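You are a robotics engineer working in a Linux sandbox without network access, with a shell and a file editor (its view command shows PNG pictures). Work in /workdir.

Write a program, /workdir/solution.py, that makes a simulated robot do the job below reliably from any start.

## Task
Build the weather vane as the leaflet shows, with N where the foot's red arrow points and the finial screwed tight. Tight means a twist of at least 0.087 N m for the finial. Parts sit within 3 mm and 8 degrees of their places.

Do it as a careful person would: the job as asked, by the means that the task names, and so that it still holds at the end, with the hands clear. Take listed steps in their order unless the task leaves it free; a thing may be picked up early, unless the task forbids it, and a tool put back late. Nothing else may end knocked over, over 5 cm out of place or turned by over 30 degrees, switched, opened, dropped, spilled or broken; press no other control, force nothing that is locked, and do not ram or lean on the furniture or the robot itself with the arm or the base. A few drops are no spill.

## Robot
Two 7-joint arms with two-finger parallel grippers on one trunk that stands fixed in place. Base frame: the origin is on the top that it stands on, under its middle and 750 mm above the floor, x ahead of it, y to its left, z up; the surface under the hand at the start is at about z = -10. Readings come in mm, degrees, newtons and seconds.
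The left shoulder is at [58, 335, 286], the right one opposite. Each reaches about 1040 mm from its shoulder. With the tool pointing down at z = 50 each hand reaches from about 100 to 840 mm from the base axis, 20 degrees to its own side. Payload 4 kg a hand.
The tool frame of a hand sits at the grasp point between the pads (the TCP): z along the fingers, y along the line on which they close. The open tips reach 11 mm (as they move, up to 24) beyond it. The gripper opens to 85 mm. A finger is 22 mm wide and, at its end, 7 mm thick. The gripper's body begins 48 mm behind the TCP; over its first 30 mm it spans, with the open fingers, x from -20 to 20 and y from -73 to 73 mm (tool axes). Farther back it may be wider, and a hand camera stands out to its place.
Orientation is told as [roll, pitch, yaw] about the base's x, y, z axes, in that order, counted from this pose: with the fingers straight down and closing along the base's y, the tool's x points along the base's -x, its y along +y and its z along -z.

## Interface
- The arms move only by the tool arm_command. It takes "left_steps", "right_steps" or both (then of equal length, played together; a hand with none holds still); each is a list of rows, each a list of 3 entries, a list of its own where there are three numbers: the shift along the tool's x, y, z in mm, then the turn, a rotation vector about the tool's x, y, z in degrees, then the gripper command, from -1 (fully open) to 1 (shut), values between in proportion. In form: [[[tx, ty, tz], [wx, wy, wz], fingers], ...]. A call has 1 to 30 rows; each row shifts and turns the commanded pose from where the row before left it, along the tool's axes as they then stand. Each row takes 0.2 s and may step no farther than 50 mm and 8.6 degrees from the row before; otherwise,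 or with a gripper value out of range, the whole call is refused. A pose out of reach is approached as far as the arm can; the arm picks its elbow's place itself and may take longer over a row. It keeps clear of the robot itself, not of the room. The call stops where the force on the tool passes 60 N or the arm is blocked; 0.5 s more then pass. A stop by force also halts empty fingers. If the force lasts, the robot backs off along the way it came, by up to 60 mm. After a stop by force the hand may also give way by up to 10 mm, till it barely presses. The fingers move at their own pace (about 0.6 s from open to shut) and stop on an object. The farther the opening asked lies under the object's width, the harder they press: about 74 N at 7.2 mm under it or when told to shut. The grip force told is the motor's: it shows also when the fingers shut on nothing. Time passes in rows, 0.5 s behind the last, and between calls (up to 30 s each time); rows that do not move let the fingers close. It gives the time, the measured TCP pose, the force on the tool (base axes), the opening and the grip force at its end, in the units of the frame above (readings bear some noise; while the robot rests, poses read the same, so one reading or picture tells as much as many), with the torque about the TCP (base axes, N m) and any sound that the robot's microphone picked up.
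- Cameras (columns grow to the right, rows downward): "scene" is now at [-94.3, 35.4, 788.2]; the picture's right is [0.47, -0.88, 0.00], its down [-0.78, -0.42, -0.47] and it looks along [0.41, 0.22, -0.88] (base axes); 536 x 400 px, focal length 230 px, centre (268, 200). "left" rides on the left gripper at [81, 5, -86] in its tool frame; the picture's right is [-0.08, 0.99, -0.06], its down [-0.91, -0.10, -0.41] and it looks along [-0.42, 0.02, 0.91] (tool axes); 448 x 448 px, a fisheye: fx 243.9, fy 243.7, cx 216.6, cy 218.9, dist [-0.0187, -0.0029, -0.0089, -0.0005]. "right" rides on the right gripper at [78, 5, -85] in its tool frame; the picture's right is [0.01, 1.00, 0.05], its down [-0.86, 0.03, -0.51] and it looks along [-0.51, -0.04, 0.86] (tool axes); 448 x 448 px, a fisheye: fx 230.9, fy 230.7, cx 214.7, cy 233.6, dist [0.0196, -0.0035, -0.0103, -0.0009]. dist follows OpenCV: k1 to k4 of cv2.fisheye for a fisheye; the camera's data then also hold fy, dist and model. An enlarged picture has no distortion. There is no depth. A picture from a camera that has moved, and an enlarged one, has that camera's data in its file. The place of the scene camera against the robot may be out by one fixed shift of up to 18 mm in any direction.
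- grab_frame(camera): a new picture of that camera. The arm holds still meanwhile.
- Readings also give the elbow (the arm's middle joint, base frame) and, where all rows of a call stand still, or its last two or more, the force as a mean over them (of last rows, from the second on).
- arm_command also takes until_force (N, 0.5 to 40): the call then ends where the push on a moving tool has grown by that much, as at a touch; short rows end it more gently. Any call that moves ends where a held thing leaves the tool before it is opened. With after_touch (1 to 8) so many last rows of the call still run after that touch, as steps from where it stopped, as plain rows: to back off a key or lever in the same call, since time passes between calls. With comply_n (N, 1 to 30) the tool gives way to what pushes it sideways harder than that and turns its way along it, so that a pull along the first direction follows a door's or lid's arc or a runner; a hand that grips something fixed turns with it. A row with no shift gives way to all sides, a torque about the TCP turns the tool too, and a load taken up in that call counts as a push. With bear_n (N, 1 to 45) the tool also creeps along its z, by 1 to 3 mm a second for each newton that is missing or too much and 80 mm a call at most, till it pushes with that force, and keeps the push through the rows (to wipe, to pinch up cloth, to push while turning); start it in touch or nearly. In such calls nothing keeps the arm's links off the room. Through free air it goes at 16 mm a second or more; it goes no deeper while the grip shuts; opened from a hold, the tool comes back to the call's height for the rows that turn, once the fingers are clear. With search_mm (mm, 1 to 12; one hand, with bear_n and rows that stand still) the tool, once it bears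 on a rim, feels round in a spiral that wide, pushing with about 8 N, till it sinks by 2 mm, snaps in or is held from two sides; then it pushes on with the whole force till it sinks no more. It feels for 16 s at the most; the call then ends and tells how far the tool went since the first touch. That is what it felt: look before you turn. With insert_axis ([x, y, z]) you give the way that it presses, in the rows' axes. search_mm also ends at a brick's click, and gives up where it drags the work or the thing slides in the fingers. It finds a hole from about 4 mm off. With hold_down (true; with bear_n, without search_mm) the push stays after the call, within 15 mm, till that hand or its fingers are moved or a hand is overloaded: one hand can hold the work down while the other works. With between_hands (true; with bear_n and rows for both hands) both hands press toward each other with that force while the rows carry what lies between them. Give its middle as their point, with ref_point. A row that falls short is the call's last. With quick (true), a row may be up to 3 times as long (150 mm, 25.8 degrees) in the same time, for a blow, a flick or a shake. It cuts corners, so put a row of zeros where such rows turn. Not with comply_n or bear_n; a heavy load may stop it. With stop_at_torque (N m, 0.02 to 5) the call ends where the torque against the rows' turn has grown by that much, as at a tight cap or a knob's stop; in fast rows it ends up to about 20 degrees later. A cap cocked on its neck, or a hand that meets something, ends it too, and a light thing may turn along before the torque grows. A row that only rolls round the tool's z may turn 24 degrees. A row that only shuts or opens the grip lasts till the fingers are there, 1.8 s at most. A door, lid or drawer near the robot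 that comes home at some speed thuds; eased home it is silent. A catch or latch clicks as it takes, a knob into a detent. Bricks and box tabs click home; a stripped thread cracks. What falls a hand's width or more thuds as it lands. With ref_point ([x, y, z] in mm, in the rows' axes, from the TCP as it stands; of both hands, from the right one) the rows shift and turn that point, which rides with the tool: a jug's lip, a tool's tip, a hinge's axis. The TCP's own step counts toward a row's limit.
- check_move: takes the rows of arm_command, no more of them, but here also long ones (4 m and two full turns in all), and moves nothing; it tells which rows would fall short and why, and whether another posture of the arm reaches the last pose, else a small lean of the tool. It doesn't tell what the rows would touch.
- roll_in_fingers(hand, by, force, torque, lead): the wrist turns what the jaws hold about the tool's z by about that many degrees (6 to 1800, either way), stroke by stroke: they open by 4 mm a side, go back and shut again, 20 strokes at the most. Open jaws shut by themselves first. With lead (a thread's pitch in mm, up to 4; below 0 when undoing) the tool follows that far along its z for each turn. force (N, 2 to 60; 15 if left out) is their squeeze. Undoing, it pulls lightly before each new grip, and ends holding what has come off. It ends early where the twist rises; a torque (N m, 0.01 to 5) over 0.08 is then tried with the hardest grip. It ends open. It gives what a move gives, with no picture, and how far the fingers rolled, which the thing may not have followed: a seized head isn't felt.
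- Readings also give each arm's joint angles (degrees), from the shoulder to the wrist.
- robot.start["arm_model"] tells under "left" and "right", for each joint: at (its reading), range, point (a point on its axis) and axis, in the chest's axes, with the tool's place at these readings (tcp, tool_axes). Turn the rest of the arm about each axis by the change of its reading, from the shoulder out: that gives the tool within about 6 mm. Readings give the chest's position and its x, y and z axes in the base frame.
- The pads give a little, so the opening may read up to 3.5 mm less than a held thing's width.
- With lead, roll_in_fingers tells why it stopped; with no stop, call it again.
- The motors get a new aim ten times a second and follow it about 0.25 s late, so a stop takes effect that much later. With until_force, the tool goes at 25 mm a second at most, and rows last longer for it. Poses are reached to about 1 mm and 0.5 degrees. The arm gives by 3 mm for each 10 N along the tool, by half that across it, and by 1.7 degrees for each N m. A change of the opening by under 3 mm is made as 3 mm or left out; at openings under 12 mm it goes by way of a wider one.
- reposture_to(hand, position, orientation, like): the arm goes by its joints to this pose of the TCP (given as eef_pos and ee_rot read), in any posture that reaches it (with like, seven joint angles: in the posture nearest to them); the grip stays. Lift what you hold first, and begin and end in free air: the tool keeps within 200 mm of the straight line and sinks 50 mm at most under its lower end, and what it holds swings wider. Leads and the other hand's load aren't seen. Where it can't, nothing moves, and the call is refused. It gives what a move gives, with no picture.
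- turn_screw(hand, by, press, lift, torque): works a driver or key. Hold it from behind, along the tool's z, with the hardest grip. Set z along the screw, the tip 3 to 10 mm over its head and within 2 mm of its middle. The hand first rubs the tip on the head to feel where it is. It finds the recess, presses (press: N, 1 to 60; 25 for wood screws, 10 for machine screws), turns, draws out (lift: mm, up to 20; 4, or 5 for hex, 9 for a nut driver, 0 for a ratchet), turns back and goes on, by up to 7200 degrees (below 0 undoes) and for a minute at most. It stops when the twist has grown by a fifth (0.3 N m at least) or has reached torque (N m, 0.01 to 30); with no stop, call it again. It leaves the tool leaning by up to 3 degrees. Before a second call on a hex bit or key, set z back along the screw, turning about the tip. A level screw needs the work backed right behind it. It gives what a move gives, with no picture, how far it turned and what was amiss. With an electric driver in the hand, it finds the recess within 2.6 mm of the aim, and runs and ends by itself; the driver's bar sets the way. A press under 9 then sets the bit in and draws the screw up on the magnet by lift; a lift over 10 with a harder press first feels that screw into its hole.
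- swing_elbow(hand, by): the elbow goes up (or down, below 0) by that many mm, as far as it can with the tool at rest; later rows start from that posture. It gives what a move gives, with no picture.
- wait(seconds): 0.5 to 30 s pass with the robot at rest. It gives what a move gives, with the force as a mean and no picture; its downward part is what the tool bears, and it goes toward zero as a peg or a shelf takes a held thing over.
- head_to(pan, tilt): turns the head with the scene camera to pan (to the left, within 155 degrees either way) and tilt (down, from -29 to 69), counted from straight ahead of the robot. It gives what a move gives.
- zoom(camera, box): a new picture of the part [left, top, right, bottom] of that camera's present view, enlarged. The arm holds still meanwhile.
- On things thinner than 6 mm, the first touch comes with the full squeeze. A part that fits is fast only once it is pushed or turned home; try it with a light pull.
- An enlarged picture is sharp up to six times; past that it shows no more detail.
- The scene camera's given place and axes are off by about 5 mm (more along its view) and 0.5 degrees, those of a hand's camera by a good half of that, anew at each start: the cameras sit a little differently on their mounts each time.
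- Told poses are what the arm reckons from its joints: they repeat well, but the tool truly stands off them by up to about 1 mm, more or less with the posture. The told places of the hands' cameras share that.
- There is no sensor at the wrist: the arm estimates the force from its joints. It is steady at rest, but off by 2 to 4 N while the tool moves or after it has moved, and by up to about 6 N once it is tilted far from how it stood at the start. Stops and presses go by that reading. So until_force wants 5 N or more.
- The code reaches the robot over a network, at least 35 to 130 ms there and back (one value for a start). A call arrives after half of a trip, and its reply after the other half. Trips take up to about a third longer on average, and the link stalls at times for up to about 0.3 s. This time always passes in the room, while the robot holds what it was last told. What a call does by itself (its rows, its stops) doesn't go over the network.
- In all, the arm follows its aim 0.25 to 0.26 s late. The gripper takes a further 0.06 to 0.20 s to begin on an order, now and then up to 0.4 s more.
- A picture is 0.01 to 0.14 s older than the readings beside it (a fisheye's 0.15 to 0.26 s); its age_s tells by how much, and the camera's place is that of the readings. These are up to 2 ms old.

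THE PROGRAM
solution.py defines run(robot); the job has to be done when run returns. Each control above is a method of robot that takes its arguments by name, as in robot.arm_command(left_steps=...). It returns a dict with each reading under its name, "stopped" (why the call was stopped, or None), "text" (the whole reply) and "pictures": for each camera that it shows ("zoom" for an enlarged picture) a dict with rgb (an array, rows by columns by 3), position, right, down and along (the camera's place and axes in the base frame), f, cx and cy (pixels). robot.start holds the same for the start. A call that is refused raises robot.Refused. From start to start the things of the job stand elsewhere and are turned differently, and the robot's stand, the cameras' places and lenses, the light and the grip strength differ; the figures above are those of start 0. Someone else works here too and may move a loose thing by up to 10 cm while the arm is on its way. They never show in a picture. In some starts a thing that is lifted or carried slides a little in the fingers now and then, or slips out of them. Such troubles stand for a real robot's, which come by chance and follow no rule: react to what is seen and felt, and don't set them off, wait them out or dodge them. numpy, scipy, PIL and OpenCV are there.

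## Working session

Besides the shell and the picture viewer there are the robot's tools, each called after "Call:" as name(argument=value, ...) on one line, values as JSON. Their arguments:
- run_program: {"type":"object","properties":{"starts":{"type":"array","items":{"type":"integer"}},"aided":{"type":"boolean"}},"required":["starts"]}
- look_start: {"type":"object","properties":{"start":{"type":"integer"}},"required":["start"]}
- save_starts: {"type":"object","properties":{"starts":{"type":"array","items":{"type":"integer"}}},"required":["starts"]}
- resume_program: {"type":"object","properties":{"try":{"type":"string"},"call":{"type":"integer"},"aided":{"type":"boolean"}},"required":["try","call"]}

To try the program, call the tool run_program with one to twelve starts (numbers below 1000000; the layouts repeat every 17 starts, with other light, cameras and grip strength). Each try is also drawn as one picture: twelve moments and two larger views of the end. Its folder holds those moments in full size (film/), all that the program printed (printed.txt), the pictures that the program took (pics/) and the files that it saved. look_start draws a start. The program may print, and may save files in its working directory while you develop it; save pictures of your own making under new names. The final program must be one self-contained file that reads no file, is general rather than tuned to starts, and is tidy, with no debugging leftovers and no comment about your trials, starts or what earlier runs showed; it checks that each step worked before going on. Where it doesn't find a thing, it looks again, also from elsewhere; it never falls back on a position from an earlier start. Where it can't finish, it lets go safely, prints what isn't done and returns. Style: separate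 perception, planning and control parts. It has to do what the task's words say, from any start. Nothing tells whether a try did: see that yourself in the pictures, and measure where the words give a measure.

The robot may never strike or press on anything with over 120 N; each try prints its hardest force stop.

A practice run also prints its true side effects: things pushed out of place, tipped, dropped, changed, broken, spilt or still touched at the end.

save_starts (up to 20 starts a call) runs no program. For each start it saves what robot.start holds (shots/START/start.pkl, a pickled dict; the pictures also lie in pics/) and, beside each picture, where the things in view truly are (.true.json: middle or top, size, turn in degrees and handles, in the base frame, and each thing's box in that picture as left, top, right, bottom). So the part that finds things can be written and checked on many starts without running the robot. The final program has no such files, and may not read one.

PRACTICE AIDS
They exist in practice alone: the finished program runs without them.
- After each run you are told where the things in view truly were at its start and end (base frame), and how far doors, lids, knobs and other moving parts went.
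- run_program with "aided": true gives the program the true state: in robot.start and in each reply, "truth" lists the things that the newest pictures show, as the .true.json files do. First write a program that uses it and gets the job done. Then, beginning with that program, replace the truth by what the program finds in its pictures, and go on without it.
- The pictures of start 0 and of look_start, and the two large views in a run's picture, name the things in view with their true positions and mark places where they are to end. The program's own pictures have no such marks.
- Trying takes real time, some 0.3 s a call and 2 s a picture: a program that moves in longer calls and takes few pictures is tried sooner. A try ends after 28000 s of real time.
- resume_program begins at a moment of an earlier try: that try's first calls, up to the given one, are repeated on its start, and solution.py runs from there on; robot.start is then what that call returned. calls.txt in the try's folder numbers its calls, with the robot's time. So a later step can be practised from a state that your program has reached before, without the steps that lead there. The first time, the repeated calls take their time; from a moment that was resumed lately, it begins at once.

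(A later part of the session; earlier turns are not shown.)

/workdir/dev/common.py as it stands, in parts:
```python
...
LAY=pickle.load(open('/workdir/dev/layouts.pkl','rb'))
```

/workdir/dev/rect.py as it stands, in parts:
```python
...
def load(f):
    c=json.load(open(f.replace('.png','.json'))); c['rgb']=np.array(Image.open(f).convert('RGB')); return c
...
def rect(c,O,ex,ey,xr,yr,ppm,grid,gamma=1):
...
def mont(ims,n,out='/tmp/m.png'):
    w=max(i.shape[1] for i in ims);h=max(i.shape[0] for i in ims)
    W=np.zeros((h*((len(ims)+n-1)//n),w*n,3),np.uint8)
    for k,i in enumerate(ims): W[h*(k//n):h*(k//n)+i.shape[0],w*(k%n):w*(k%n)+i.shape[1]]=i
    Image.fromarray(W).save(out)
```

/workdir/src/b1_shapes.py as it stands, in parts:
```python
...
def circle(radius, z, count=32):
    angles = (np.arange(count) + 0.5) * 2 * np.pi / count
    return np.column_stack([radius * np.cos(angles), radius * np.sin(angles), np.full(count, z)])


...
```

```bash
cd /workdir && cat src/c2_find.py src/d1_kinematics.py src/d2_plan.py
```

```text
def table_grid(centre, reach, cell):
    """Points on the table round a centre, as rows along y and columns along x."""
    ticks = np.arange(-round(reach / cell), round(reach / cell) + 1) * cell
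    return centre + ticks[None, :, None] * X + ticks[:, None, None] * Y


def flattened(points, eye, height):
    """Where the rays from the eye through the points come down to this height."""
    return eye + (points - eye) * ((eye[2] - height) / np.maximum(eye[2] - points[..., 2:], 10))


# Places on the leaflet's page, from the middle of its lower edge, that are printed and that are blank.
INK = [(x, 269) for x in range(-175, 15, 26)] + [
    (-152, 192), (-77, 213), (0, 215), (77, 207), (153, 195), (-153, 113), (-76, 130), (-80, 100), (5, 120),
    (80, 105), (153, 112), (153, 138), (-154, 42), (-178, 25), (-38, 25), (-38, 48), (-45, 68), (114, 32), (114, 52)]
BLANK = [(x, 271) for x in range(55, 190, 32)] + [
    (-176, 225), (-127, 235), (-38, 222), (32, 215), (113, 225), (115, 182), (47, 140), (115, 140), (-172, 58),
    (-115, 48), (-92, 25), (-92, 68), (15, 25), (15, 65), (55, 22), (55, 60), (170, 22), (170, 68)]


def locate_leaflet(picture, table, eye, doubt):
    """The leaflet as a picture taken from this eye shows it, or None."""
    points = placed(turn(X, -PAGE_LEAN), np.array([(x, 0, z) for x, z in INK + BLANK]))
    pattern = np.repeat([-1 / len(INK), 1 / len(BLANK)], [len(INK), len(BLANK)])
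    grey = np.log(picture.rgb.mean(2) + 20)
    fine, coarse = (cv2.GaussianBlur(grey, (0, 0), blur / picture.grain(500 * X)) for blur in (6, 30))
    relief = np.clip(fine - coarse, -0.25, 0.15)
    best = np.array([[500, 0, -90, 1.05]])
    for stride, counts in ((14, (20, 45, 11, 2)), (5, (2, 2, 2, 2)), (1.5, (2, 2, 2, 2))):
        steps = np.array(list(itertools.product(*[range(-n, n + 1) for n in counts]))) * [1, 1, 0.43, 0.003] * stride
        trials = (best[:, None] + steps).reshape(-1, 4)
        likeness = []
        for batch in np.array_split(trials, len(trials) // 10000 + 1):
            poses = shift(batch[:, :3] * [1, 1, 0] + table * Z + picture.eye - eye) @ turn(Z, batch[:, 2])
            pixels = picture.project(points * batch[:, 3, None, None], poses)
            light = cv2.remap(relief, pixels.astype(np.float32), None, cv2.INTER_LINEAR)
            likeness.append(light @ pattern / (2 * light.std(1) + 0.05))
        likeness = np.concatenate(likeness)
        best = trials[np.argsort(-likeness)[:100]]
    x, y, yaw, size = best[0]
    return Leaflet(shift((x, y, table)) @ turn(Z, yaw), size, doubt) if likeness.max() > 0.66 else None


def redness(picture, grid):
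    colours = np.log(picture.sample(picture.project(grid), 3 / picture.grain(grid.mean((0, 1)))) + 25)
    return 2 * (colours[..., 0] - colours[..., 1]) - np.abs(colours[..., 1] - colours[..., 2])


def red_spots(picture, scene, count=6):
    """The reddest spots of the table, where the foot's arrow may be."""
    grid = table_grid(np.array([350, 0, scene.table]), 600, 4)[:, 70:-50]
    red = redness(picture, grid)
    red -= cv2.GaussianBlur(red, (0, 0), 8)
    peaks = red == cv2.dilate(red, np.ones((25, 25)))
    return grid[peaks][np.argsort(-red[peaks])[:count]]


def unexplained_spots(picture, scene, solids):
    """The (place, radius) of each patch that stands out from the table and belongs to none of the solids."""
    cell = 3
    grid = table_grid(picture.eye * [1, 1, 0] + scene.table * Z, 600, cell)
    colours = picture.sample(picture.project(grid), 0.8)
    table = cv2.medianBlur(colours.astype(np.uint8), 41)
    odd = np.abs(np.log((colours + 15) / (table + 15.0))).max(2) > 0.2
    sharp = cv2.morphologyEx(np.log(colours + 15), cv2.MORPH_GRADIENT, np.ones((3, 3))).max(2) > 0.3
    odd &= (cv2.dilate(sharp.astype(np.uint8), np.ones((5, 5))) > 0) & scene.on_table(grid)
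    odd[odd] = picture.shows(grid[odd])
    odd[odd] = ~obstructed(picture.eye, grid[odd], solids, 6)
    count, labels = cv2.connectedComponents(cv2.dilate(odd.astype(np.uint8), np.ones((3, 3))))
    patches = sorted((grid[odd & (labels == label)] for label in range(1, count)), key=len, reverse=True)
    spots = [((patch.min(0) + patch.max(0)) / 2, length(np.ptp(patch, axis=0)) / 2) for patch in patches if len(patch) > 15]
    return [(place, radius) for place, radius in spots if radius < 190]


def edge_maps(picture, grid, cell):
    """For eight directions: how plainly an edge of that direction runs by each point of the grid."""
    blur = max(0.7, 0.5 * cell / picture.grain(grid.mean((0, 1))))
    dy, dx = np.gradient(np.log(picture.sample(picture.project(grid), blur) + 30), axis=(0, 1))
    maps = []
    for cos, sin in turn(Z, np.arange(8) * 22.5)[:, :2, 0].astype(np.float32):
        contrast = np.maximum(length(dy * cos - dx * sin) - 1.5 * length(dx * cos + dy * sin) - 0.015, 0)
        maps.append(cv2.GaussianBlur(cv2.dilate(contrast / (contrast + 0.06), np.ones((3, 3))), (0, 0), 0.8))
    return np.array(maps)


def rough_matches(picture, scene, spot, ways, slack):
    """Slides each (name, resting turn) over the table round the spot, in all headings.

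    Returns (likeness, name, pose) of the best few.
    """
    cell, reach = 1.5, 150
    maps = edge_maps(picture, table_grid(spot, reach * cell, cell), cell)
    found = []
    for name, rest in ways:
        shape, upright = scene.shapes[name], abs(rest[2, 2]) > 0.99
        free = int((slack + 0.3 * shape.radius) / cell)
        windows = np.lib.stride_tricks.sliding_window_view(maps, (2 * free + 1,) * 2, (1, 2))
        period = 360 if not upright else 1 if name in ROUND else 360 / len(symmetries(name))
        scored = []
        for yaw in np.arange(0, period, 400 / shape.radius):
            pose = scene.resting(name, turn(Z, yaw) @ rest, spot)
            pose = scene.resting(name, turn(Z, yaw) @ rest, flattened(spot, picture.eye, scene.middle(name, pose)[2]))
            points, directions, outline = shape.edges(placed(inverse(pose), picture.eye[None])[0], 2 + shape.radius / 30)
            flat, ahead = (flattened(placed(pose, p), picture.eye, scene.table) for p in (points, points + directions))
            bins = np.round(np.arctan2(*(ahead - flat).T[1::-1]) * 8 / np.pi).astype(int) % 8
            column, row = (np.round((flat - spot).T[:2] / cell).astype(int) + reach - free)
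            inside = (np.minimum(row, column) >= 0) & (np.maximum(row, column) < windows.shape[1])
            weights = np.where(outline, 1, 0.3)[inside].astype(np.float32)
            likeness = np.tensordot(weights, windows[bins[inside], row[inside], column[inside]], 1) / (weights.sum() + 3)
            slide = (np.array(np.unravel_index(likeness.argmax(), likeness.shape))[::-1] - free) * cell
            moved = flattened(spot + np.append(slide, 0), picture.eye, scene.middle(name, pose)[2])
            scored.append((likeness.max(), name, scene.resting(name, turn(Z, yaw) @ rest, moved)))
        peaks = [s for i, s in enumerate(scored) if s[0] >= max(scored[i - 1][0], scored[(i + 1) % len(scored)][0])]
        found += sorted(peaks, key=lambda s: -s[0])[:3]
    return sorted(found, key=lambda s: -s[0])[:14]


def warmth(picture, shape, pose):
    """How much more yellow or red than the table a body looks."""
    inner = np.concatenate([0.7 * piece + 0.3 * piece.mean(0) for piece in shape.pieces])
    tints = [np.median(np.log((colours[..., 0] + 10) / (colours[..., 2] + 10)))
             for colours in (picture.sample(picture.project(inner, pose)[None], 1.0), picture.rgb[::8, ::8])]
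    return tints[0] - tints[1]


def resting_spread(name, pose, room=4.0):
    """How a part at rest may be off a pose, in axes that head as it does."""
    upright = abs(pose[2, 2]) > 0.99
    return room, room, 0.5, 2 * (not upright), 2 * (not upright), 2 * room * (name not in ROUND or not upright)


def merit(finding):
    """Of two findings at one place, the one that explains more edges has more of this."""
    return (finding.support - 0.6) * np.sqrt(len(finding.match.points))


def identify(picture, scene, spot, names, slack=20):
    """The best finding among these parts at rest near the spot, or None."""
    findings = []
    for choice in (slice(0, 1), slice(1, None)):
        ways = [(name, rest) for name in names for rest in resting_turns(name)[choice]]
        for _, name, pose in rough_matches(picture, scene, spot, ways, slack):
            finding = refit(picture, scene, name, pose, resting_spread(name, pose), (4, 3, 2, 1.2, 0.8))
            tint = warmth(picture, scene.shapes[name], finding.pose)
            if finding.match.share_shown > 0.5 and (tint < 0.3 if name in GREY else tint > 0.05):
                findings.append(finding)
        best = max(findings, key=merit, default=None)
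        if best and best.support > SURE:
            break
    return best


def facing(picture, pose):
    """How squarely a letter's face is seen, from 0 to 1."""
    return abs(unit(picture.eye - pose[:3, 3]) @ pose[:3, 1])


def find_foot(picture, scene, spot):
    """The pose and the seeming scale of the foot near the spot, or None."""
    for _, _, pose in rough_matches(picture, scene, spot, [("plate", np.eye(4))], 35):
        quarters = pose @ symmetries("plate")
        red = redness(picture, placed(quarters, (ARROW + ARROW.mean(0)) / 2)).mean(1)
        if red.max() - np.median(red) > 0.3:
            pose, scale, _, supports = calibrate([("any", picture)], quarters[red.argmax()], 0)
            if supports[0] > 0.55:
                return pose, scale
    return None


# =============================================================================
# Planning
# =============================================================================

REST = np.array([-60.0, -2, 0, 86, 0, 96, 0])   # the posture of an idle arm, turned to its own side
JOINT_MARGIN = 4.0
ROUTE_CLEARANCE = 25.0
ARM_CLEARANCE = 12.0


@lru_cache(maxsize=None)
def hand_spheres(gap):
    """Spheres (x, y, z, radius) that cover the hand at this opening, in the tool frame."""
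    tip, side = tip_reach(gap), gap / 2
    half = [(x, side + 3.5 + back / 14, tip - back, 4.5 + back / 14)
            for x in (-6.5, 0, 6.5) for back in (5, 12, 20, 29)]
    half += [(x, side + 13, tip - 42, 12) for x in (-8, 8)]
    half += [(x, (side + 22) * (1 - t) + (44 + side * 0.4) * t, (tip - 50) * (1 - t) - (62 + side * 0.5) * t, 12)
             for x in (-5, 5) for t in (0, 0.33, 0.67, 1)]
    half += [(x, y, z, 13) for x in (-8, 8) for y, z in ((8, -60), (26, -62), (12, -82), (32, -82))]
    half += [(-46, 7, z, 14) for z in (-94, -112)] + [(-52, 12, -89, 7)]
    half += [(62, 25, -163, 28)]
    spheres = half + [(x, -y, z, r) for x, y, z, r in half]
    spheres += [(0, 0, z, 42) for z in (-122, -150)] + [(0, 0, z, 45) for z in (-185, -220, -255)]
    spheres += [(0, 0, -305, 55), (55, 3, -116, 14), (84, 5, -100, 23), (62, 0, -163, 28)]
    return np.array(spheres, float)


class Arm:
    """One arm's kinematics. Postures are rows of seven joint angles."""

    SWIVELS = (0, 25, -25, 50, -50, 75, -75)

    def __init__(self, model, chest):
        self.limits = np.array(model["range"], float).T
        self.points = placed(chest, np.array(model["point"], float))
        self.axes = unit(np.array(model["axis"], float) @ chest[:3, :3].T)
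        self.tool = shift(model["tcp"])
        self.tool[:3, :3] = Rotation.from_matrix(np.transpose(model["tool_axes"])).as_matrix()
        self.tool = chest @ self.tool
        self.points, self.axes, self.tool = (a[0] for a in self.chain(-np.array([model["at"]])))
        self.signs = np.sign(self.axes[range(7), [2, 1, 2, 1, 2, 1, 2]])
        self.shoulder = np.append(self.points[0, :2], self.points[1, 2])
        self.upper, self.fore, self.hand = np.diff(np.append(self.points[1::2, 2], self.tool[2, 3]))
        foot = self.shoulder * [1, 1, 0]
        self.column = [rod(foot, self.shoulder, 48, 45), box(shift(foot), (-52, -52, -20), (52, 52, 5))]

    def chain(self, postures):
        """Each posture's joint points, joint axes and tool pose."""
        link = np.tile(np.eye(4), (len(postures), 1, 1))
        points, axes = [], []
        for point, axis, angle in zip(self.points, self.axes, postures.T):
            points.append(link[:, :3, :3] @ point + link[:, :3, 3])
            axes.append(link[:, :3, :3] @ axis)
            joint = turn(axis, angle)
            joint[:, :3, 3] = point - joint[:, :3, :3] @ point
            link = link @ joint
        return np.stack(points, 1), np.stack(axes, 1), link @ self.tool

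    def margin(self, postures):
        """The angle left to the nearest joint stop; a nearly straight elbow counts as one."""
        room = np.minimum(postures - self.limits[0], self.limits[1] - postures).min(-1)
        return np.minimum(room, postures[..., 3] - 14)

    def follow(self, postures, tools, rounds=4):
        """The postures that reach the tool poses by the least change, and their misses."""
        weights = np.array([1, 1, 1, 5, 5, 5.0])
        for _ in range(rounds):
            points, axes, now = self.chain(postures)
            miss = step_between(now, tools) * weights
            rates = np.concatenate([np.radians(np.cross(axes, now[:, None, :3, 3] - points)), axes], 2) * weights
            gram = np.swapaxes(rates, 1, 2) @ rates + 0.01 * np.eye(6)
            postures = postures + np.clip(rates @ np.linalg.solve(gram, miss[..., None]), -20, 20)[..., 0]
        return postures, length(miss)

    def solve(self, tools, swivel):
        """Postures for tool poses with the elbow swivelled from its top place, for both wrist flips.

        The few mm by which the joints' axes miss one another are left out. NaN is out of reach.
        """
        span = tools[:, :3, 3] - self.hand * tools[:, :3, 2] - self.shoulder
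        distance, along = length(span), unit(span)
        cosine = (distance ** 2 - self.upper ** 2 - self.fore ** 2) / (2 * self.upper * self.fore)
        bend = np.arccos(np.where(np.abs(cosine) < 1, cosine, np.nan))
        rise = np.arctan2(self.fore * np.sin(bend), self.upper + self.fore * np.cos(bend))[:, None]
        up = unit(Z - along * along[:, 2:])
        out = np.cos(np.radians(swivel)) * up + np.sin(np.radians(swivel)) * np.cross(along, up)
        upper, hinge = np.cos(rise) * along + np.sin(rise) * out, np.cross(out, along)
        upper_axes = np.stack([np.cross(hinge, upper), hinge, upper], 2)
        fore_axes = upper_axes @ turn(Y, np.degrees(bend))[:, :3, :3]

        def both_zyz(r):
            angles = np.degrees(np.stack([np.arctan2(r[:, 1, 2], r[:, 0, 2]), np.arccos(np.clip(r[:, 2, 2], -1, 1)),
                                          np.arctan2(r[:, 2, 1], -r[:, 2, 0])], 1))
            return angles, (angles * [1, -1, 1] + [360, 180, 360]) % 360 - 180

        plain, flipped = both_zyz(upper_axes)
        shoulder = np.where(np.abs(plain[:, 2:]) < 110, plain, flipped)
        wrists = both_zyz(np.swapaxes(fore_axes, 1, 2) @ tools[:, :3, :3] @ self.tool[:3, :3].T)
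        return [np.column_stack([shoulder, np.degrees(bend), wrist]) * self.signs for wrist in wrists]

    def solids(self, posture):
        """The arm as an obstacle for the other one."""
        points, _, tool = (a[0] for a in self.chain(posture[None]))
        return self.column + [rod(points[1], points[3], 62, 50), rod(points[3], points[5], 55, 45),
                              box(tool, (-60, -75, -350), (105, 75, 25), 30)]

    def link_clearance(self, postures, solids):
        """How far the upper arm and forearm keep from the solids, and the hand from the upper arm."""
        points, _, tool = self.chain(postures)
        share = np.linspace(0.15, 1, 7)[:, None]
        upper, fore = (points[:, [a]] * (1 - share) + points[:, [b]] * share for a, b in ((1, 3), (3, 5)))
        hand = placed(tool, np.array([[0, 0, -20], [0, 35, -70], [0, -35, -70], [65, 0, -105], [45, 0, -165.0]]))
        inner = length(hand[:, :, None] - upper[:, None]).min((1, 2)) - 92
        return np.minimum(inner, clearance(np.concatenate([upper, fore], 1), np.repeat([58, 50], 7), solids))

    def reach(self, tools, solids, near=None):
        """The best posture for each tool pose and what it costs (infinite: there is none)."""
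        best, costs = np.zeros((len(tools), 7)), np.full(len(tools), np.inf)
        for swivel in self.SWIVELS:
            todo = np.flatnonzero(costs > abs(swivel) / 25)
            for postures in self.solve(tools[todo], swivel):
                margin = self.margin(postures)
                cost = abs(swivel) / 25 + np.maximum(0, 20 - margin) / 8
                if near is not None:
                    cost += np.abs(postures - near).max(1) / 200
                good = np.flatnonzero((margin > JOINT_MARGIN) & (cost < costs[todo]))
                if len(good):
                    good = good[self.link_clearance(postures[good], solids) > ARM_CLEARANCE]
                    best[todo[good]], costs[todo[good]] = postures[good], cost[good]
        return best, costs

    def room(self, postures, spheres, solids, floor):
        """How far the whole arm, with these spheres on its tool, keeps from solids and floor."""
        centres = placed(self.chain(postures)[2], spheres[:, :3])
        return np.minimum.reduce([clearance(centres, spheres[:, 3], solids + self.column),
                                  self.link_clearance(postures, solids),
                                  (centres[..., 2] - spheres[:, 3]).min(1) - floor])

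    def route(self, start, end, spheres, solids, floor):
        """Postures that lead clear of everything from start to end, or None."""
        def room(postures):
            return self.room(postures, spheres, solids, floor)

        ends = np.array([start, end])
        tight = room(ends) - 2

        def is_free(a, b):
            way = np.linspace(a, b, int(np.abs(b - a).max() / 2) + 2)
            needed = (tight + np.abs(way[:, None] - ends).max(2) / 2).min(1)
            return np.all(room(way) > np.minimum(needed, ROUTE_CLEARANCE))

        def lifted(posture, height):
            return self.follow(posture[None], raised(self.chain(posture[None])[2], height), 6)[0][0]

        chance = np.random.default_rng(0)
        stops = [start, end] + [lifted(q, height) for q in (start, end, ends.mean(0)) for height in (70, 160, 280)]
        known = {}
        for spread in (15, 30, 45, 60, 80):
            nodes = np.array(stops)
            usable = (self.margin(nodes) > JOINT_MARGIN) & (room(nodes) > min(ROUTE_CLEARANCE, tight.min() + 2))
            usable[:2] = True
            gaps = np.abs(nodes[:, None] - nodes).max(2) + 0.2 * length(nodes[:, None] - nodes) + 15
            queue, reached = [(0.0, 0.0, (0,))], set()
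            while queue:
                _, cost, path = heapq.heappop(queue)
                if path[-1] in reached:
                    continue
                if len(path) > 1 and path[-2:] not in known:
                    known[path[-2:]] = is_free(nodes[path[-2]], nodes[path[-1]])
                if not known.get(path[-2:], True):
                    continue
                if path[-1] == 1:
                    return nodes[list(path[1:])]
                reached.add(path[-1])
                for node in set(np.flatnonzero(usable)) - reached:
                    total = cost + gaps[path[-1], node]
                    heapq.heappush(queue, (total + gaps[node, 1] * (node != 1), total, path + (node,)))
            stops += list(start + chance.random((25, 1)) * (end - start) + chance.normal(0, spread, (25, 7)))
        return None


LOOSE_HEIGHT = 65.0   # no loose part stands taller than this


def transit_floor(scene):
    """The height that a travelling hand keeps above: that of whatever may stand about unseen."""
    return scene.table + (290 if scene.leaflet is None or "foot" not in scene.poses else LOOSE_HEIGHT)


def obstacles(scene, hand, *but, other_posture=REST):
    """All that a hand must keep off, with the other arm at rest unless its posture is given."""
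    solids = scene.solids(*but) + hand.other.arm.solids(other_posture)
    if "foot" in scene.poses:
        across = [pose[1, 3] for pose in scene.poses.values()]
        middle = scene.poses["foot"][1, 3]
        left, right = max(middle + TABLE_HALF_WIDTH, max(across) + 180), min(middle - TABLE_HALF_WIDTH, min(across) - 180)
        solids += [box(np.eye(4), (-1000, near, -100), (1000, far, 230)) for near, far in ((left, 2000), (-2000, right))]
    return solids


def plan_way(scene, hand, posture):
    """The postures by which a hand gets to a posture with what it holds, or None."""
    solids = obstacles(scene, hand, other_posture=hand.other.posture)
    return hand.arm.route(hand.posture, posture, hand.spheres(scene), solids, transit_floor(scene))


def plan_views(scene, hand, target, bearings, slants, ranges, *but):
    """(cost, posture) from which the hand's camera sees the target, the best first.

    The camera stands at one of the bearings from the target, slanted from the vertical.
    """
    choices = np.array(list(itertools.product(bearings, slants, ranges, (0, 90, -90, 180))), float)
    bearing, slant, span, roll = choices.T
    eyes = shift(target) @ turn(Z, bearing) @ turn(Y, slant) @ shift(span[:, None] * Z) @ turn(Z, roll)
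    tools = eyes @ turn(Y, 15) @ TOOL_DOWN @ shift(-hand.camera.mount[:3, 3])
    solids, spheres = obstacles(scene, hand), hand.spheres(scene)
    postures, costs = hand.arm.reach(tools, solids, hand.posture)
    costs += np.abs(slant - slants[0]) / 20 + np.abs(span - ranges[0]) / 100
    good = np.flatnonzero(np.isfinite(costs))
    screens = [solid for name in scene.poses if name not in but for solid in scene.solids_of(name, scene.poses[name])]
    good = good[~obstructed(eyes[good, :3, 3], target, screens + scene.fixtures() + hand.arm.column + hand.other.arm.column, 12)]
    good = good[hand.arm.room(postures[good], spheres, solids, transit_floor(scene)) > 20] if len(good) else good
    return [(costs[i], postures[i]) for i in good[np.argsort(costs[good])][:4]]
```

```bash
cd /workdir && cat src/e1_control.py src/f1_lookout.py; for f in build common ed trace extra t_survey; do echo "#### $f"; cat dev/$f.py; done
```

```text
# =============================================================================
# Control
# =============================================================================

FULL_OPENING = 85.0


class Setback(Exception):
    """A step has not worked."""


class Link:
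    """The robot's controls, with the newest readings kept."""

    def __init__(self, robot):
        self.robot, self.readings = robot, dict(robot.start)

    def call(self, control, **arguments):
        try:
            reply = getattr(self.robot, control)(**arguments)
        except self.robot.Refused as refusal:
            raise Setback(f"{control} was refused: {refusal}") from refusal
        self.readings.update(reply)
        return reply


class Camera:
    """The scene camera, or that of a hand."""

    def __init__(self, link, name, hand=None):
        self.link, self.name, self.hand = link, name, hand
        self.correction = np.eye(4)
        self.last = None
        self.wide()
        self.mount = inverse(hand.pose) @ self.last.told if hand else None

    def develop(self, data):
        covers = [(hand_shape(round(min(self.hand.gap, FULL_OPENING))), self.hand.pose)] if self.hand else []
        return Picture(data, self.correction, covers)

    def wide(self):
        self.last = self.develop(self.link.call("grab_frame", camera=self.name)["pictures"][self.name])
        return self.last

    def close_up(self, points, margin):
        """An enlarged picture of the points and so many mm round them."""
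        pose = (self.hand.pose @ self.mount if self.hand else self.last.told) @ self.correction
        local = placed(inverse(pose), np.reshape(points, (-1, 3)))
        pixels = self.last.project(local, self.last.pose)
        border = self.last.focal * margin / length(local)[:, None]
        size = self.last.size
        low, high = np.clip([(pixels - border).min(0), (pixels + border).max(0)], 0, size)
        half = size / 2 * np.clip(((high - low) / size).max(), 1 / 6, 0.75)
        middle = np.clip((low + high) / 2, half, size - half)
        frame = np.concatenate([middle - half, middle + half]).round(1).tolist()
        return self.develop(self.link.call("zoom", camera=self.name, box=frame)["pictures"]["zoom"])


class Hand:
    """One arm with its gripper and camera. `load` names what it holds, `hold` is that part's pose in the tool."""

    def __init__(self, link, side):
        self.link, self.side, self.other = link, side, None
        chest = shift(link.readings["chest position"])
        chest[:3, :3] = np.transpose(link.readings["chest axes"])
        self.arm = Arm(link.readings["arm_model"][side], chest)
        self.aim, self.opening = self.pose, FULL_OPENING
        self.load, self.hold = None, None
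        self.camera = Camera(link, side, self)

    def reading(self, name):
        return np.array(self.link.readings[f"{self.side}_{name}"], float)

    @property
    def pose(self):
        pose = shift(self.reading("eef_pos"))
        pose[:3, :3] = Rotation.from_euler("xyz", self.reading("ee_rot"), degrees=True).as_matrix()
        return pose @ TOOL_DOWN

    @property
    def posture(self):
        return self.reading("joint angles")

    @property
    def gap(self):
        return float(self.reading("finger_gap"))

    def spheres(self, scene):
        """Spheres in the tool frame that cover the hand and its load."""
        own = hand_spheres(round(min(self.gap, FULL_OPENING)))
        return own if self.load is None else np.concatenate([own, part_spheres(scene.shapes[self.load], self.hold)])

    def travel(self, way):
        """Goes by the joints through these postures."""
        for posture, tool in zip(way, self.arm.chain(way)[2]):
            angles = Rotation.from_matrix((tool @ TOOL_DOWN)[:3, :3]).as_euler("xyz", degrees=True)
            reply = self.link.call("reposture_to", hand=self.side, position=tool[:3, 3].tolist(),
                                   orientation=angles.tolist(), like=posture.tolist())
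            self.aim = self.pose
            if reply["stopped"] or length(self.pose[:3, 3] - tool[:3, 3]) > 10:
                raise Setback(f"the {self.side} arm stopped on its way: {reply['stopped']}")
            self.aim = tool

    def settle(self):
        """Lets the arm come to rest, so that a picture and the readings agree."""
        self.link.call("wait", seconds=0.5)


# =============================================================================
# The job
# =============================================================================

class Lookout:
    """Moves the cameras about and keeps the scene up to date."""

    def __init__(self, link, hands, scene):
        self.link, self.hands, self.scene = link, hands, scene
        self.head = Camera(link, "scene")

    def go(self, hand, posture):
        """Takes a hand to a posture, with the other arm out of the way."""
        if np.abs(hand.other.posture - REST).max() > 15:
            self.park(hand.other)
        way = plan_way(self.scene, hand, posture)
        if way is None:
            raise Setback(f"the {hand.side} arm has no clear way")
        hand.travel(way)

    def park(self, hand):
        way = plan_way(self.scene, hand, REST)
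        if way is None:
            raise Setback(f"the {hand.side} arm has no clear way to its rest")
        hand.travel(way)

    def view(self, hands, target, bearings, slants, ranges, *but):
        """Brings one of the hands' cameras to bear on the target. Returns that hand, or None."""
        options = [(cost + np.abs(hand.other.posture - REST).max() / 200, hand, posture) for hand in hands
                   for cost, posture in plan_views(self.scene, hand, target, bearings, slants, ranges, *but)]
        for _, hand, posture in sorted(options, key=lambda option: option[0])[:3]:
            with suppress(Setback):
                self.go(hand, posture)
                hand.settle()
                return hand
        return None

    def get_bearings(self):
        """Finds the leaflet and the foot, and measures the table, the kit's size and the cameras on the foot."""
        scene = self.scene
        for hand in sorted(self.hands, key=lambda h: -h.pose[1, 3] * h.arm.shoulder[1]):
            self.park(hand)
        for pan, tilt in ((0, 52), (25, 50), (-25, 50), (10, 40), (-10, 62), (50, 50), (-50, 50)):
            self.link.call("head_to", pan=pan, tilt=tilt)
            overview = self.head.wide()
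            scene.leaflet = locate_leaflet(overview, scene.table, overview.eye, doubt=45)
            sightings = (find_foot(self.head.close_up([spot, spot + 100 * Z], 130), scene, spot)
                         for spot in red_spots(overview, scene))
            sighting = next(filter(None, sightings), None)
            if sighting and scene.leaflet is not None:
                break
        else:
            raise Setback("the foot and the leaflet are not both in sight")
        seeming_pose, seeming_scale = sighting
        scene.poses["foot"] = seeming_pose
        self.measure_foot()
        eye = scene.poses["foot"][:3, 3] + (overview.eye - seeming_pose[:3, 3]) * scene.scale / seeming_scale
        scene.leaflet = locate_leaflet(overview, scene.table, eye, doubt=10) or scene.leaflet

    def measure_foot(self):
        scene, views = self.scene, []
        for hand in self.hands:
            home = np.degrees(np.arctan2(*(hand.arm.shoulder - scene.poses["foot"][:3, 3])[1::-1]))
            for side, slant, span in ((0, 15, 420), (60, 50, 300), (0, 60, 270), (-60, 50, 300), (-90, 10, 400), (90, 10, 400), (0, 35, 330)):
                target = scene.poses["foot"][:3, 3] + 70 * Z
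                if not self.view([hand], target, home + side + np.arange(-30, 31, 15), slant + np.array([0, -10, 10]),
                                 (span, span + 50, span + 110), "foot"):
                    continue
                close = hand.camera.close_up(placed(scene.poses["foot"], scene.shapes["foot"].corners), 15 if views else 45)
                sighting = find_foot(close, scene, scene.poses["foot"][:3, 3])
                if sighting:
                    scene.poses["foot"] = sighting[0]
                    views.append((hand.side, close))
        if not views:
            raise Setback("the hands' cameras don't see the foot")
        foot, scale, corrections, supports = calibrate(views, scene.poses["foot"], 3.0)
        for hand in self.hands:
            if sum(good > LIKELY for (side, _), good in zip(views, supports) if side == hand.side) < 3:
                raise Setback(f"the {hand.side} camera can't be measured on the foot")
            hand.camera.correction = corrections[hand.side]
        scene.poses["foot"], scene.table = foot, foot[2, 3]
        scene.resize(scale)

    def search(self, names, near=None, looks=30):
        """Looks over the table, most where it has looked least, until these parts are in the scene."""
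        scene = self.scene
        grid = table_grid(np.array([290, scene.poses["foot"][1, 3], scene.table]), TABLE_HALF_WIDTH, 30)
        promise = scene.on_table(grid) * (1.0 if near is None else np.exp(-length(grid - near) / 200))
        for solid in scene.fixtures() + [solid for hand in self.hands for solid in hand.arm.column]:
            promise[distance(grid + 20 * Z, solid) < 10] = 0
        for look in range(looks):
            if all(name in scene.poses for name in names):
                return
            target = grid.reshape(-1, 3)[(promise * cv2.GaussianBlur(promise, (0, 0), 5, borderType=cv2.BORDER_CONSTANT)).argmax()]
            hand = self.view(self.hands, target + 20 * Z, np.arange(0, 360, 30) + 11 * look,
                             np.roll([15, 30, 45], look // 10), (430, 350, 280))
            promise[length(grid - target) < 70] *= 0.3
            if hand:
                picture = hand.camera.wide()
                points = grid.reshape(-1, 3)
                seen = picture.shows(points) & (unit(picture.eye - points)[:, 2] > 0.6)
                seen[seen] = ~obstructed(picture.eye, points[seen], self.screens(hand), 15)
                promise[seen.reshape(promise.shape)] *= 0.1
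                self.take_stock(hand, picture)

    def screens(self, hand):
        """All known things that may stand before the table, seen from this hand."""
        return self.scene.solids() + hand.other.arm.solids(hand.other.posture) + hand.arm.solids(hand.posture)[:-1]

    def take_stock(self, hand, picture):
        """Enters the parts that a wide picture shows and the scene lacks."""
        scene, tried, unread = self.scene, [], []
        for _ in range(16):
            solids = self.screens(hand) + [solid for f in unread for solid in scene.solids_of("W", f.pose)]
            spots = [(spot, radius) for spot, radius in unexplained_spots(picture, scene, solids)
                     if unit(picture.eye - spot)[2] > 0.55 and all(length(spot - old) > 15 for old in tried)]
            if not spots:
                break
            spot, radius = spots[0]
            tried.append(spot)
            close = hand.camera.close_up(spot, radius + 30)
            finding = identify(close, scene, spot, [name for name in STEPS if scene.shapes[name].radius < 2 * radius + 25])
            if finding and finding.name in LETTERS and finding.support > 0.5:
                if facing(close, finding.pose) < 0.45 or finding.support < SURE:
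                    unread.append(finding)
                    continue
            self.enter(finding)
        for finding in unread:
            self.enter(self.read_letter(finding))

    def read_letter(self, finding):
        """Looks at a letter's face."""
        scene = self.scene
        middle, upright = scene.middle(finding.name, finding.pose), abs(finding.pose[2, 1]) < 0.5
        bearings = np.degrees(np.arctan2(*finding.pose[1::-1, 1])) + np.add.outer((0, 180), (0, -20, 20, -35, 35)).ravel()
        hand = self.view(self.hands, middle, bearings, (45, 38, 55) if upright else (15, 30), (260, 210, 330, 400))
        if hand is None:
            return None
        close = hand.camera.close_up(middle, 60)
        finding = identify(close, scene, flattened(middle, close.eye, scene.table), LETTERS + ROUND, 10)
        return finding if finding and (finding.name not in LETTERS or facing(close, finding.pose) > 0.35) else None

    def enter(self, finding):
        if finding and finding.support > LIKELY and finding.name not in self.scene.mounted:
            known = self.scene.poses.get(finding.name)
            if known is None or finding.support > SURE and length(known[:3, 3] - finding.pose[:3, 3]) < 130:
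                self.scene.poses[finding.name] = finding.pose


#### build
"""build.py [final | test-file]: joins src into solution.py"""
import sys,glob,os
s=''.join(open(f).read() for f in sorted(glob.glob('/workdir/src/*.py'))).rstrip()+'\n'
if sys.argv[1:]!=['final']:
    for f in sys.argv[1:]: s+='\n'+open(f).read()
    x=open('/workdir/dev/extra.py').read() if os.path.exists('/workdir/dev/extra.py') else ''
    s+=open('/workdir/dev/trace.py').read().replace('exec(_EXTRA)',x)
else: s='\n'.join(l for l in s.split('\n') if '#DBG' not in l)
compile(s,'solution.py','exec'); open('/workdir/solution.py','w').write(s); print(len(s.split('\n')),'lines')
#### common
import sys,glob,pickle,time
sys.path.insert(0,'/workdir/dev')
for _f in sorted(glob.glob('/workdir/src/*.py')): exec(compile(open(_f).read(),_f,'exec'),globals())
from viz import *
np.set_printoptions(precision=2, suppress=True, linewidth=170)
import os,json
from PIL import Image
class Run:
    def __init__(s,d):
        s.d=d if '/' in str(d) else sorted(glob.glob(f'/workdir/runs/{int(d):03d}_*'))[0]
        s.rec,s.start=pickle.load(open(s.d+'/rec.pkl','rb')); s.n=int(s.d.split('start')[1].split('_')[0])
        s.files=sorted((f for f in glob.glob(s.d+'/pics/*.png') if not os.path.basename(f).startswith('000_')),key=lambda f:int(os.path.basename(f).split('_')[0]))
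    def rgb(s,p): return np.array(Image.open(s.files[int(str(p).lstrip('p'))]).convert('RGB'))
    def thaw(s,x):
        if isinstance(x,dict) and len(x)==1:
            (k,v),=x.items()
            if k=='PIC':
                d,c,cv=s.thaw(v); p=Picture(dict(d,rgb=s.rgb(d['file'])),c,cv); p.file=d['file']; return p
            if k=='SHAPE': return Shape(*v)
            if k=='SCENE':
                sc=Scene(); sc.__dict__.update(v); sc.poses=dict(sc.poses); sc.leaflet=s.thaw(sc.leaflet)
                if sc.scale not in _SH: sc.resize(sc.scale); _SH[sc.scale]=sc.shapes
                sc.shapes=_SH[sc.scale]; return sc
            if k=='NT': return globals()[v[0]](*s.thaw(v[1]))
            if k=='HAND':
                hs=fake_hands(s.start); h=hs[v['side']=='right']; h.posture=v['posture']; h.other.posture=v['other']; h.gap=v['gap']; h.load=v['load']; h.hold=v['hold']; h.camera.mount=v['mount']; h.pose=v['pose']; return h
        if isinstance(x,(list,tuple)): return type(x)(s.thaw(v) for v in x)
        return x
    def get(s,i):
        n,(a,k),r,_=s.rec[i]; return s.thaw(a),{m:s.thaw(v) for m,v in k.items()},s.thaw(r)
    def all(s,name): return [i for i,r in enumerate(s.rec) if r[0]==name]
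_SH={}
def fake_hands(st):
    from types import SimpleNamespace as NS
    hs=[]
    for side in('left','right'):
        h=NS(side=side,arm=Arm(st['arm_model'][side],shift(st['chest position'])),posture=REST.copy(),gap=85,load=None,hold=None,camera=NS(mount=shift((80,5,-85))))
        h.spheres=Hand.spheres.__get__(h); hs.append(h)
    hs[0].other,hs[1].other=hs[::-1]; return hs
LAY=pickle.load(open('/workdir/dev/layouts.pkl','rb'))
#### ed
def sub(f,a,b,n=1):
    f='/workdir/src/'+f if '/' not in f else f
    import glob; f=glob.glob(f+'*')[0]
    s=open(f).read(); assert s.count(a)>=1 and (n==0 or s.count(a)==n),(f,s.count(a),a); open(f,'w').write(s.replace(a,b))
def cut(f,a,b,new=''):
    import glob; f=glob.glob('/workdir/src/'+f+'*')[0]
    s=open(f).read(); i=s.index(a); j=s.index(b,i+1) if b else len(s); open(f,'w').write(s[:i]+new+s[j:])
def add(f,new):
    import glob; f=glob.glob('/workdir/src/'+f+'*')[0]; open(f,'a').write(new)
#### trace

# ---- development harness (not part of the final program)
import pickle as _pk, time as _tm, copy as _cp, traceback as _tb
np.set_printoptions(precision=1, suppress=True, linewidth=200)
_REC=[]; _N=[0]; _NP=[-1]; _LINK=[None]; _LOG=[]; _T0=_tm.time(); _TRUTH={}
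def _say(*a): _LOG.append(f"[{_N[0]} t{_LINK[0].readings['time']:.0f} r{_tm.time()-_T0:.0f}] "+' '.join(f'{x:.2f}' if isinstance(x,(float,np.floating)) else ' '.join(str(x).replace('array','').split()) for x in a))
_call=Link.call
def _c(self,control,**k):
    _LINK[0]=self; _N[0]+=1
    try: r=_call(self,control,**k)
    except Setback as e: _say('REFUSED',e); raise
    for n,p in (r.get('pictures') or {}).items(): _NP[0]+=1; p['file']=f'p{_NP[0]}'
    for t in r.get('truth') or []: _TRUTH[t['name']]=t
    if control in('arm_command','roll_in_fingers'):
        h=k.get('hand') or ('left' if 'left_steps' in k else 'right')
        _say('   ',control[:4],h[0],len(k.get(h+'_steps',[])),{a:b for a,b in k.items() if 'steps' not in a and a not in('hand','insert_axis','ref_point')},r[h+'_eef_pos'],'F',r[h+'_force'],'gap',r[h+'_finger_gap'],r[h+'_finger_force'],r['stopped'] or '',' | '.join(l for l in r['text'].split('\n') if not l.startswith(('time','left_','right_','chest','head'))))
    elif r.get('stopped'): _say('   STOP',control,r['stopped'])
    return r
Link.call=_c
_pi=Picture.__init__
def _p(self,data,correction=np.eye(4),covers=()):
    _pi(self,data,correction,covers); self.meta=({k:v for k,v in data.items() if k!='rgb'},correction,covers); self.file=data.get('file')
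Picture.__init__=_p
_si=Setback.__init__
def _s(self,*a): _si(self,*a); _say('SETBACK',*a)
Setback.__init__=_s
def _freeze(x):
    if isinstance(x,Picture): return {'PIC':_freeze(x.meta)}
    if isinstance(x,Shape): return {'SHAPE':(x.pieces,x.marks)}
    if isinstance(x,Scene): return {'SCENE':{k:_cp.deepcopy(_freeze(v)) for k,v in x.__dict__.items() if k!='shapes'}}
    if isinstance(x,Hand): return {'HAND':dict(side=x.side,posture=x.posture,other=x.other.posture,gap=x.gap,load=x.load,hold=x.hold,mount=x.camera.mount,pose=x.pose)}
    if hasattr(x,'_fields'): return {'NT':(type(x).__name__,[_freeze(v) for v in x])}
    if isinstance(x,(list,tuple)): return type(x)(_freeze(v) for v in x)
    return x
def _watch(name,show=None,keep=True,cls=None):
    f=getattr(cls,name,None) if cls else globals().get(name)
    if f is None: return
    def g(*a,**k):
        fa=(_freeze(a),{n:_freeze(v) for n,v in k.items()}) if keep and not _DEPTH[0] else None; t=_tm.time()
        _DEPTH[0]+=keep
        try: r=f(*a,**k)
        finally: _DEPTH[0]-=keep
        if not _DEPTH[0]:
            if fa: _REC.append((name,fa,_freeze(r),_N[0]))
            if show: _say(f'{name}#{len(_REC)-1} {_tm.time()-t:.1f}s',*show(r,*a,**k))
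        return r
    if cls: setattr(cls,name,g)
    else: globals()[name]=g
_DEPTH=[0]
_f=lambda r:(None,) if r is None else (r.name,r.pose[:3,3],'yaw',heading(r.pose),'lean',lean(r.pose),'sup',r.support,'shown',r.match.share_shown)
_watch('identify',lambda r,p,s,spot,*a,**k:(p.file,spot,*_f(r)))
_watch('unexplained_spots')
_watch('locate_leaflet',lambda r,*a,**k:(None,) if r is None else (placed(r.pose,np.array([[0,91*r.size,0]]))[0],heading(r.pose),398*r.size))
_watch('find_foot',lambda r,p,*a:(p.file,None) if r is None else (p.file,r[0][:3,3],heading(r[0]),r[1]))
_watch('calibrate',lambda r,*a:(r[0][:3,3],heading(r[0]),'%.4f'%r[1],{k:step_between(np.eye(4),v).round(2).tolist() for k,v in r[2].items()},np.round(r[3],2).tolist(),'offs',length(OFFS[0])))
exec(_EXTRA)
_run=run
def run(robot):
    try: _run(robot)
    except Exception: _say('CRASH',_tb.format_exc()); print('CRASH',_tb.format_exc()[-400:])
    finally:
        open('log.txt','w').write('\n'.join(_LOG)+'\n'); _pk.dump((_REC,{k:v for k,v in robot.start.items() if k!='pictures'}),open('rec.pkl','wb'))
        print('setbacks',sum('SETBACK' in l for l in _LOG),_LOG[-1][:24])
#### extra
_watch('view',lambda r,s,hands,target,*a:(target,r and (r.side,(r.pose@r.camera.mount)[:3,3],r.posture)),keep=False,cls=Lookout)
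#### t_survey
def run(robot):
    link=Link(robot); hands=[Hand(link,'left'),Hand(link,'right')]; hands[0].other,hands[1].other=hands[::-1]
    scene=Scene(); look=Lookout(link,hands,scene)
    look.get_bearings(); _say('bearings done')
    look.search(list(STEPS),looks=8)
    for n,p in scene.poses.items(): _say('FOUND',n,scene.middle(n),heading(p),lean(p))
    _REC.append(('scene',(_freeze((scene,)),{}),None,_N[0]))
    print('missing',[n for n in STEPS if n not in scene.poses])
    if MASTVIEWS:
        for b,s,z in((0,60,60),(50,70,60),(100,70,60),(140,60,60),(-60,70,60),(-100,80,60),(-140,45,60),(-80,90,400),(0,90,400),(-80,100,700),(0,100,700)):
            h=look.view(hands,np.array([100*np.cos(np.radians(b)),100*np.sin(np.radians(b)),z]),(b,b-10,b+10),(s,s-10,s-20),(200,150,260))
            if h:
                _REC.append(('mast',(_freeze((h.camera.close_up(np.array([-20.-z/6,0,z]),150),)),{}),None,_N[0]))
MASTVIEWS=0
```

```bash
cd /workdir && cat > /tmp/a.py <<'E'
exec(open('dev/common.py').read())
print(LAY[0].keys()); print(LAY[0][list(LAY[0])[0]])
for l in range(17):
    L=LAY[l]
    f=[v for k,v in L.items() if 'foot' in k][0]; lf=[v for k,v in L.items() if 'leaf' in k]
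    print(l,{k:v for k,v in f.items() if k in('middle','turn','top')}, [{k:v for k,v in x.items() if k in('middle','turn')} for x in lf])
E
python3 /tmp/a.py; cat dev/viz.py dev/rect.py dev/mont.py; ls shots | tr '\n' ' '; ls runs | tr '\n' ' '
```

```text
dict_keys(['rain cone', 'short sleeve', 'compass cross', 'copper ball', 'long sleeve', 'bearing ring', 'fish vane', 'north letter', 'east letter', 'south letter', 'west letter', 'finial', 'leaflet'])
{'name': 'rain cone', 'centre': [311.0, 738.0, 1.0], 'size': [54.0, 54.0, 21.0], 'yaw': -103.0, 'tilt': 0, 'foot_top_z': [-10.0, 11.0], 'box': [311, 116, 341, 146]}
import cv2, numpy as np
from rect import mont
def overlay(pic,matches,sc=1,gamma=.7,text=None,crop=None):
    im=(255*(pic.rgb/255)**gamma).astype(np.uint8); o=np.zeros(2)
    if crop:
        P=np.concatenate([m.pixels for m in matches]); c=(P.min(0)+P.max(0))/2; w=np.ptp(P,axis=0).max()*.55+4; o=c-w; sc=crop/(2*w)
        im=cv2.warpAffine(im,np.array([[sc,0,-o[0]*sc],[0,sc,-o[1]*sc]]),(crop,crop),flags=cv2.INTER_CUBIC)
    else: im=cv2.warpAffine(im,np.array([[sc,0,0],[0,sc,0.]]),(int(im.shape[1]*sc),int(im.shape[0]*sc)),flags=cv2.INTER_CUBIC)
    for m in matches:
        for p,d,s in zip(m.pixels,m.offsets,m.strength):
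            ok=abs(d)<max(1.2,.4/m.grain) and s>.2
            cv2.circle(im,tuple(np.round((p-o)*sc*16).astype(int)),9,(0,255,0) if ok else (255,0,255),-1,cv2.LINE_AA,4)
    if text: cv2.putText(im,text,(2,12),0,.4,(0,0,255),1)
    return im
import numpy as np, json, cv2
from PIL import Image
def load(f):
    c=json.load(open(f.replace('.png','.json'))); c['rgb']=np.array(Image.open(f).convert('RGB')); return c
def proj(c,X):
    d=(np.asarray(X,float)-c['position'])@np.array([c['right'],c['down'],c['along']]).T
    if c.get('model')=='fisheye':
        r=np.hypot(d[...,0],d[...,1]); th=np.arctan2(r,d[...,2]); k=c['dist']
        td=th*(1+k[0]*th**2+k[1]*th**4+k[2]*th**6+k[3]*th**8); s=td/np.maximum(r,1e-9)
    else: s=1/d[...,2]
    return np.stack([c['cx']+c['f']*s*d[...,0],c['cy']+c.get('fy',c['f'])*s*d[...,1]],-1)
def ray(c,u,v):
    x=(u-c['cx'])/c['f'];y=(v-c['cy'])/c.get('fy',c['f'])
    if c.get('model')=='fisheye':
        x,y=cv2.fisheye.undistortPoints(np.array([[[x,y]]],float),np.eye(3),np.array(c['dist']))[0,0]
    d=np.array([x,y,1])@np.array([c['right'],c['down'],c['along']]); return d/np.linalg.norm(d)
def hit(c,u,v,ax,val):
    d=ray(c,u,v); p=np.array(c['position']); return p+d*(val-p[ax])/d[ax]
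def rect(c,O,ex,ey,xr,yr,ppm,grid,gamma=1):
    xs=np.arange(xr[0],xr[1],1/ppm); ys=np.arange(yr[1],yr[0],-1/ppm)
    X=np.array(O,float)+xs[None,:,None]*np.array(ex,float)+ys[:,None,None]*np.array(ey,float)
    uv=(proj(c,X)-0.5).astype(np.float32)
    im=cv2.remap(c['rgb'],uv[...,0],uv[...,1],cv2.INTER_CUBIC)
    im=(255*(im/255.)**gamma).astype(np.uint8)
    if grid:
        o=im.copy()
        for x in np.arange(np.ceil(xr[0]/grid)*grid,xr[1],grid):
            p=int(round((x-xr[0])*ppm)); cv2.line(o,(p,0),(p,9999),(0,255,255),1)
        for y in np.arange(np.ceil(yr[0]/grid)*grid,yr[1],grid):
            p=int(round((yr[1]-y)*ppm)); cv2.line(o,(0,p),(9999,p),(0,255,255),1)
        im=cv2.addWeighted(o,.3,im,.7,0)
        for x in np.arange(np.ceil(xr[0]/grid)*grid,xr[1],grid):
            cv2.putText(im,'%g'%x,(int((x-xr[0])*ppm)+1,10),0,.35,(0,0,255),1)
        for y in np.arange(np.ceil(yr[0]/grid)*grid,yr[1],grid):
            cv2.putText(im,'%g'%y,(0,int((yr[1]-y)*ppm)-1),0,.35,(0,0,255),1)
    return im
def mont(ims,n,out='/tmp/m.png'):
    w=max(i.shape[1] for i in ims);h=max(i.shape[0] for i in ims)
    W=np.zeros((h*((len(ims)+n-1)//n),w*n,3),np.uint8)
    for k,i in enumerate(ims): W[h*(k//n):h*(k//n)+i.shape[0],w*(k%n):w*(k%n)+i.shape[1]]=i
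    Image.fromarray(W).save(out)
import sys
from PIL import Image
out=sys.argv[1]; n=int(sys.argv[2]); fs=sys.argv[3:]
sc=1
if fs[0].startswith('x'): sc=float(fs[0][1:]); fs=fs[1:]
ims=[Image.open(f).convert('RGB') for f in fs]
ims=[i.resize((int(i.width*sc),int(i.height*sc)),Image.LANCZOS) for i in ims]
w=max(i.width for i in ims);h=max(i.height for i in ims)
W=Image.new('RGB',(w*n,h*((len(ims)+n-1)//n)))
for k,i in enumerate(ims): W.paste(i,(w*(k%n),h*(k//n)))
W.save(out)
0 1 10 11 12 13 14 15 16 17 18 19 2 20 21 22 23 24 25 26 27 28 29 3 30 31 32 33 34 4 5 51 6 68 7 8 9 002_start1 003_start2 004_start0 005_start2 007_start5 008_start5 009_start8 010_start8 011_start8 012_start1 012_start4 012_start8 012_start9 Traceback (most recent call last):
  File "/tmp/a.py", line 5, in <module>
    f=[v for k,v in L.items() if 'foot' in k][0]; lf=[v for k,v in L.items() if 'leaf' in k]
      ~~~~~~~~~~~~~~~~~~~~~~~~~~~~~~~~~~~~~~~^^^
IndexError: list index out of range
```

```bash
cd /workdir && cat > /tmp/a.py <<'E'
exec(open('dev/common.py').read())
import rect as R
for l in range(17):
    L=LAY[l]; print(l,L['leaflet']['centre'],L['leaflet']['yaw'],end=' | ')
    P=np.array([v['centre'] for k,v in L.items() if k!='leaflet']); print(P.min(0)[:2],P.max(0)[:2])
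ims=[]
for l in range(17):
    c=R.load(glob.glob(f'shots/{l}/pics/*scene.png')[0])
    im=R.rect(c,(0,0,-5),(0,-1,0),(1,0,0),(-1200,1200),(-500,1100),0.16,0,.8)
    cv2.putText(im,str(l),(3,14),0,.5,(255,255,0),1); cv2.circle(im,(192,176),3,(255,0,0),-1)
    ims.append(im)
mont(ims,5)
E
python3 /tmp/a.py; ls shots/1 shots/1/pics dev
```

```text
0 [621.0, 167.0, 120.0] -105.0 | [ 90. -66.] [475. 738.]
1 [597.0, -18.0, 128.0] -139.0 | [  84. -178.] [670. 672.]
dev:
build.py
bundle.py
bundle5.pkl
common.py
ed.py
explore.py
extra.py
layouts.pkl
lib0.py
mont.py
rect.py
t_survey.py
trace.py
views5.pkl
views5b.pkl
viz.py

shots/1:
pics
start.pkl

shots/1/pics:
000_left.json
000_left.png
000_left.true.json
000_right.json
000_right.png
000_right.true.json
000_scene.json
000_scene.png
000_scene.true.jsonTraceback (most recent call last):
  File "/tmp/a.py", line 4, in <module>
    L=LAY[l]; print(l,L['leaflet']['centre'],L['leaflet']['yaw'],end=' | ')
                      ~^^^^^^^^^^^
KeyError: 'leaflet'
```

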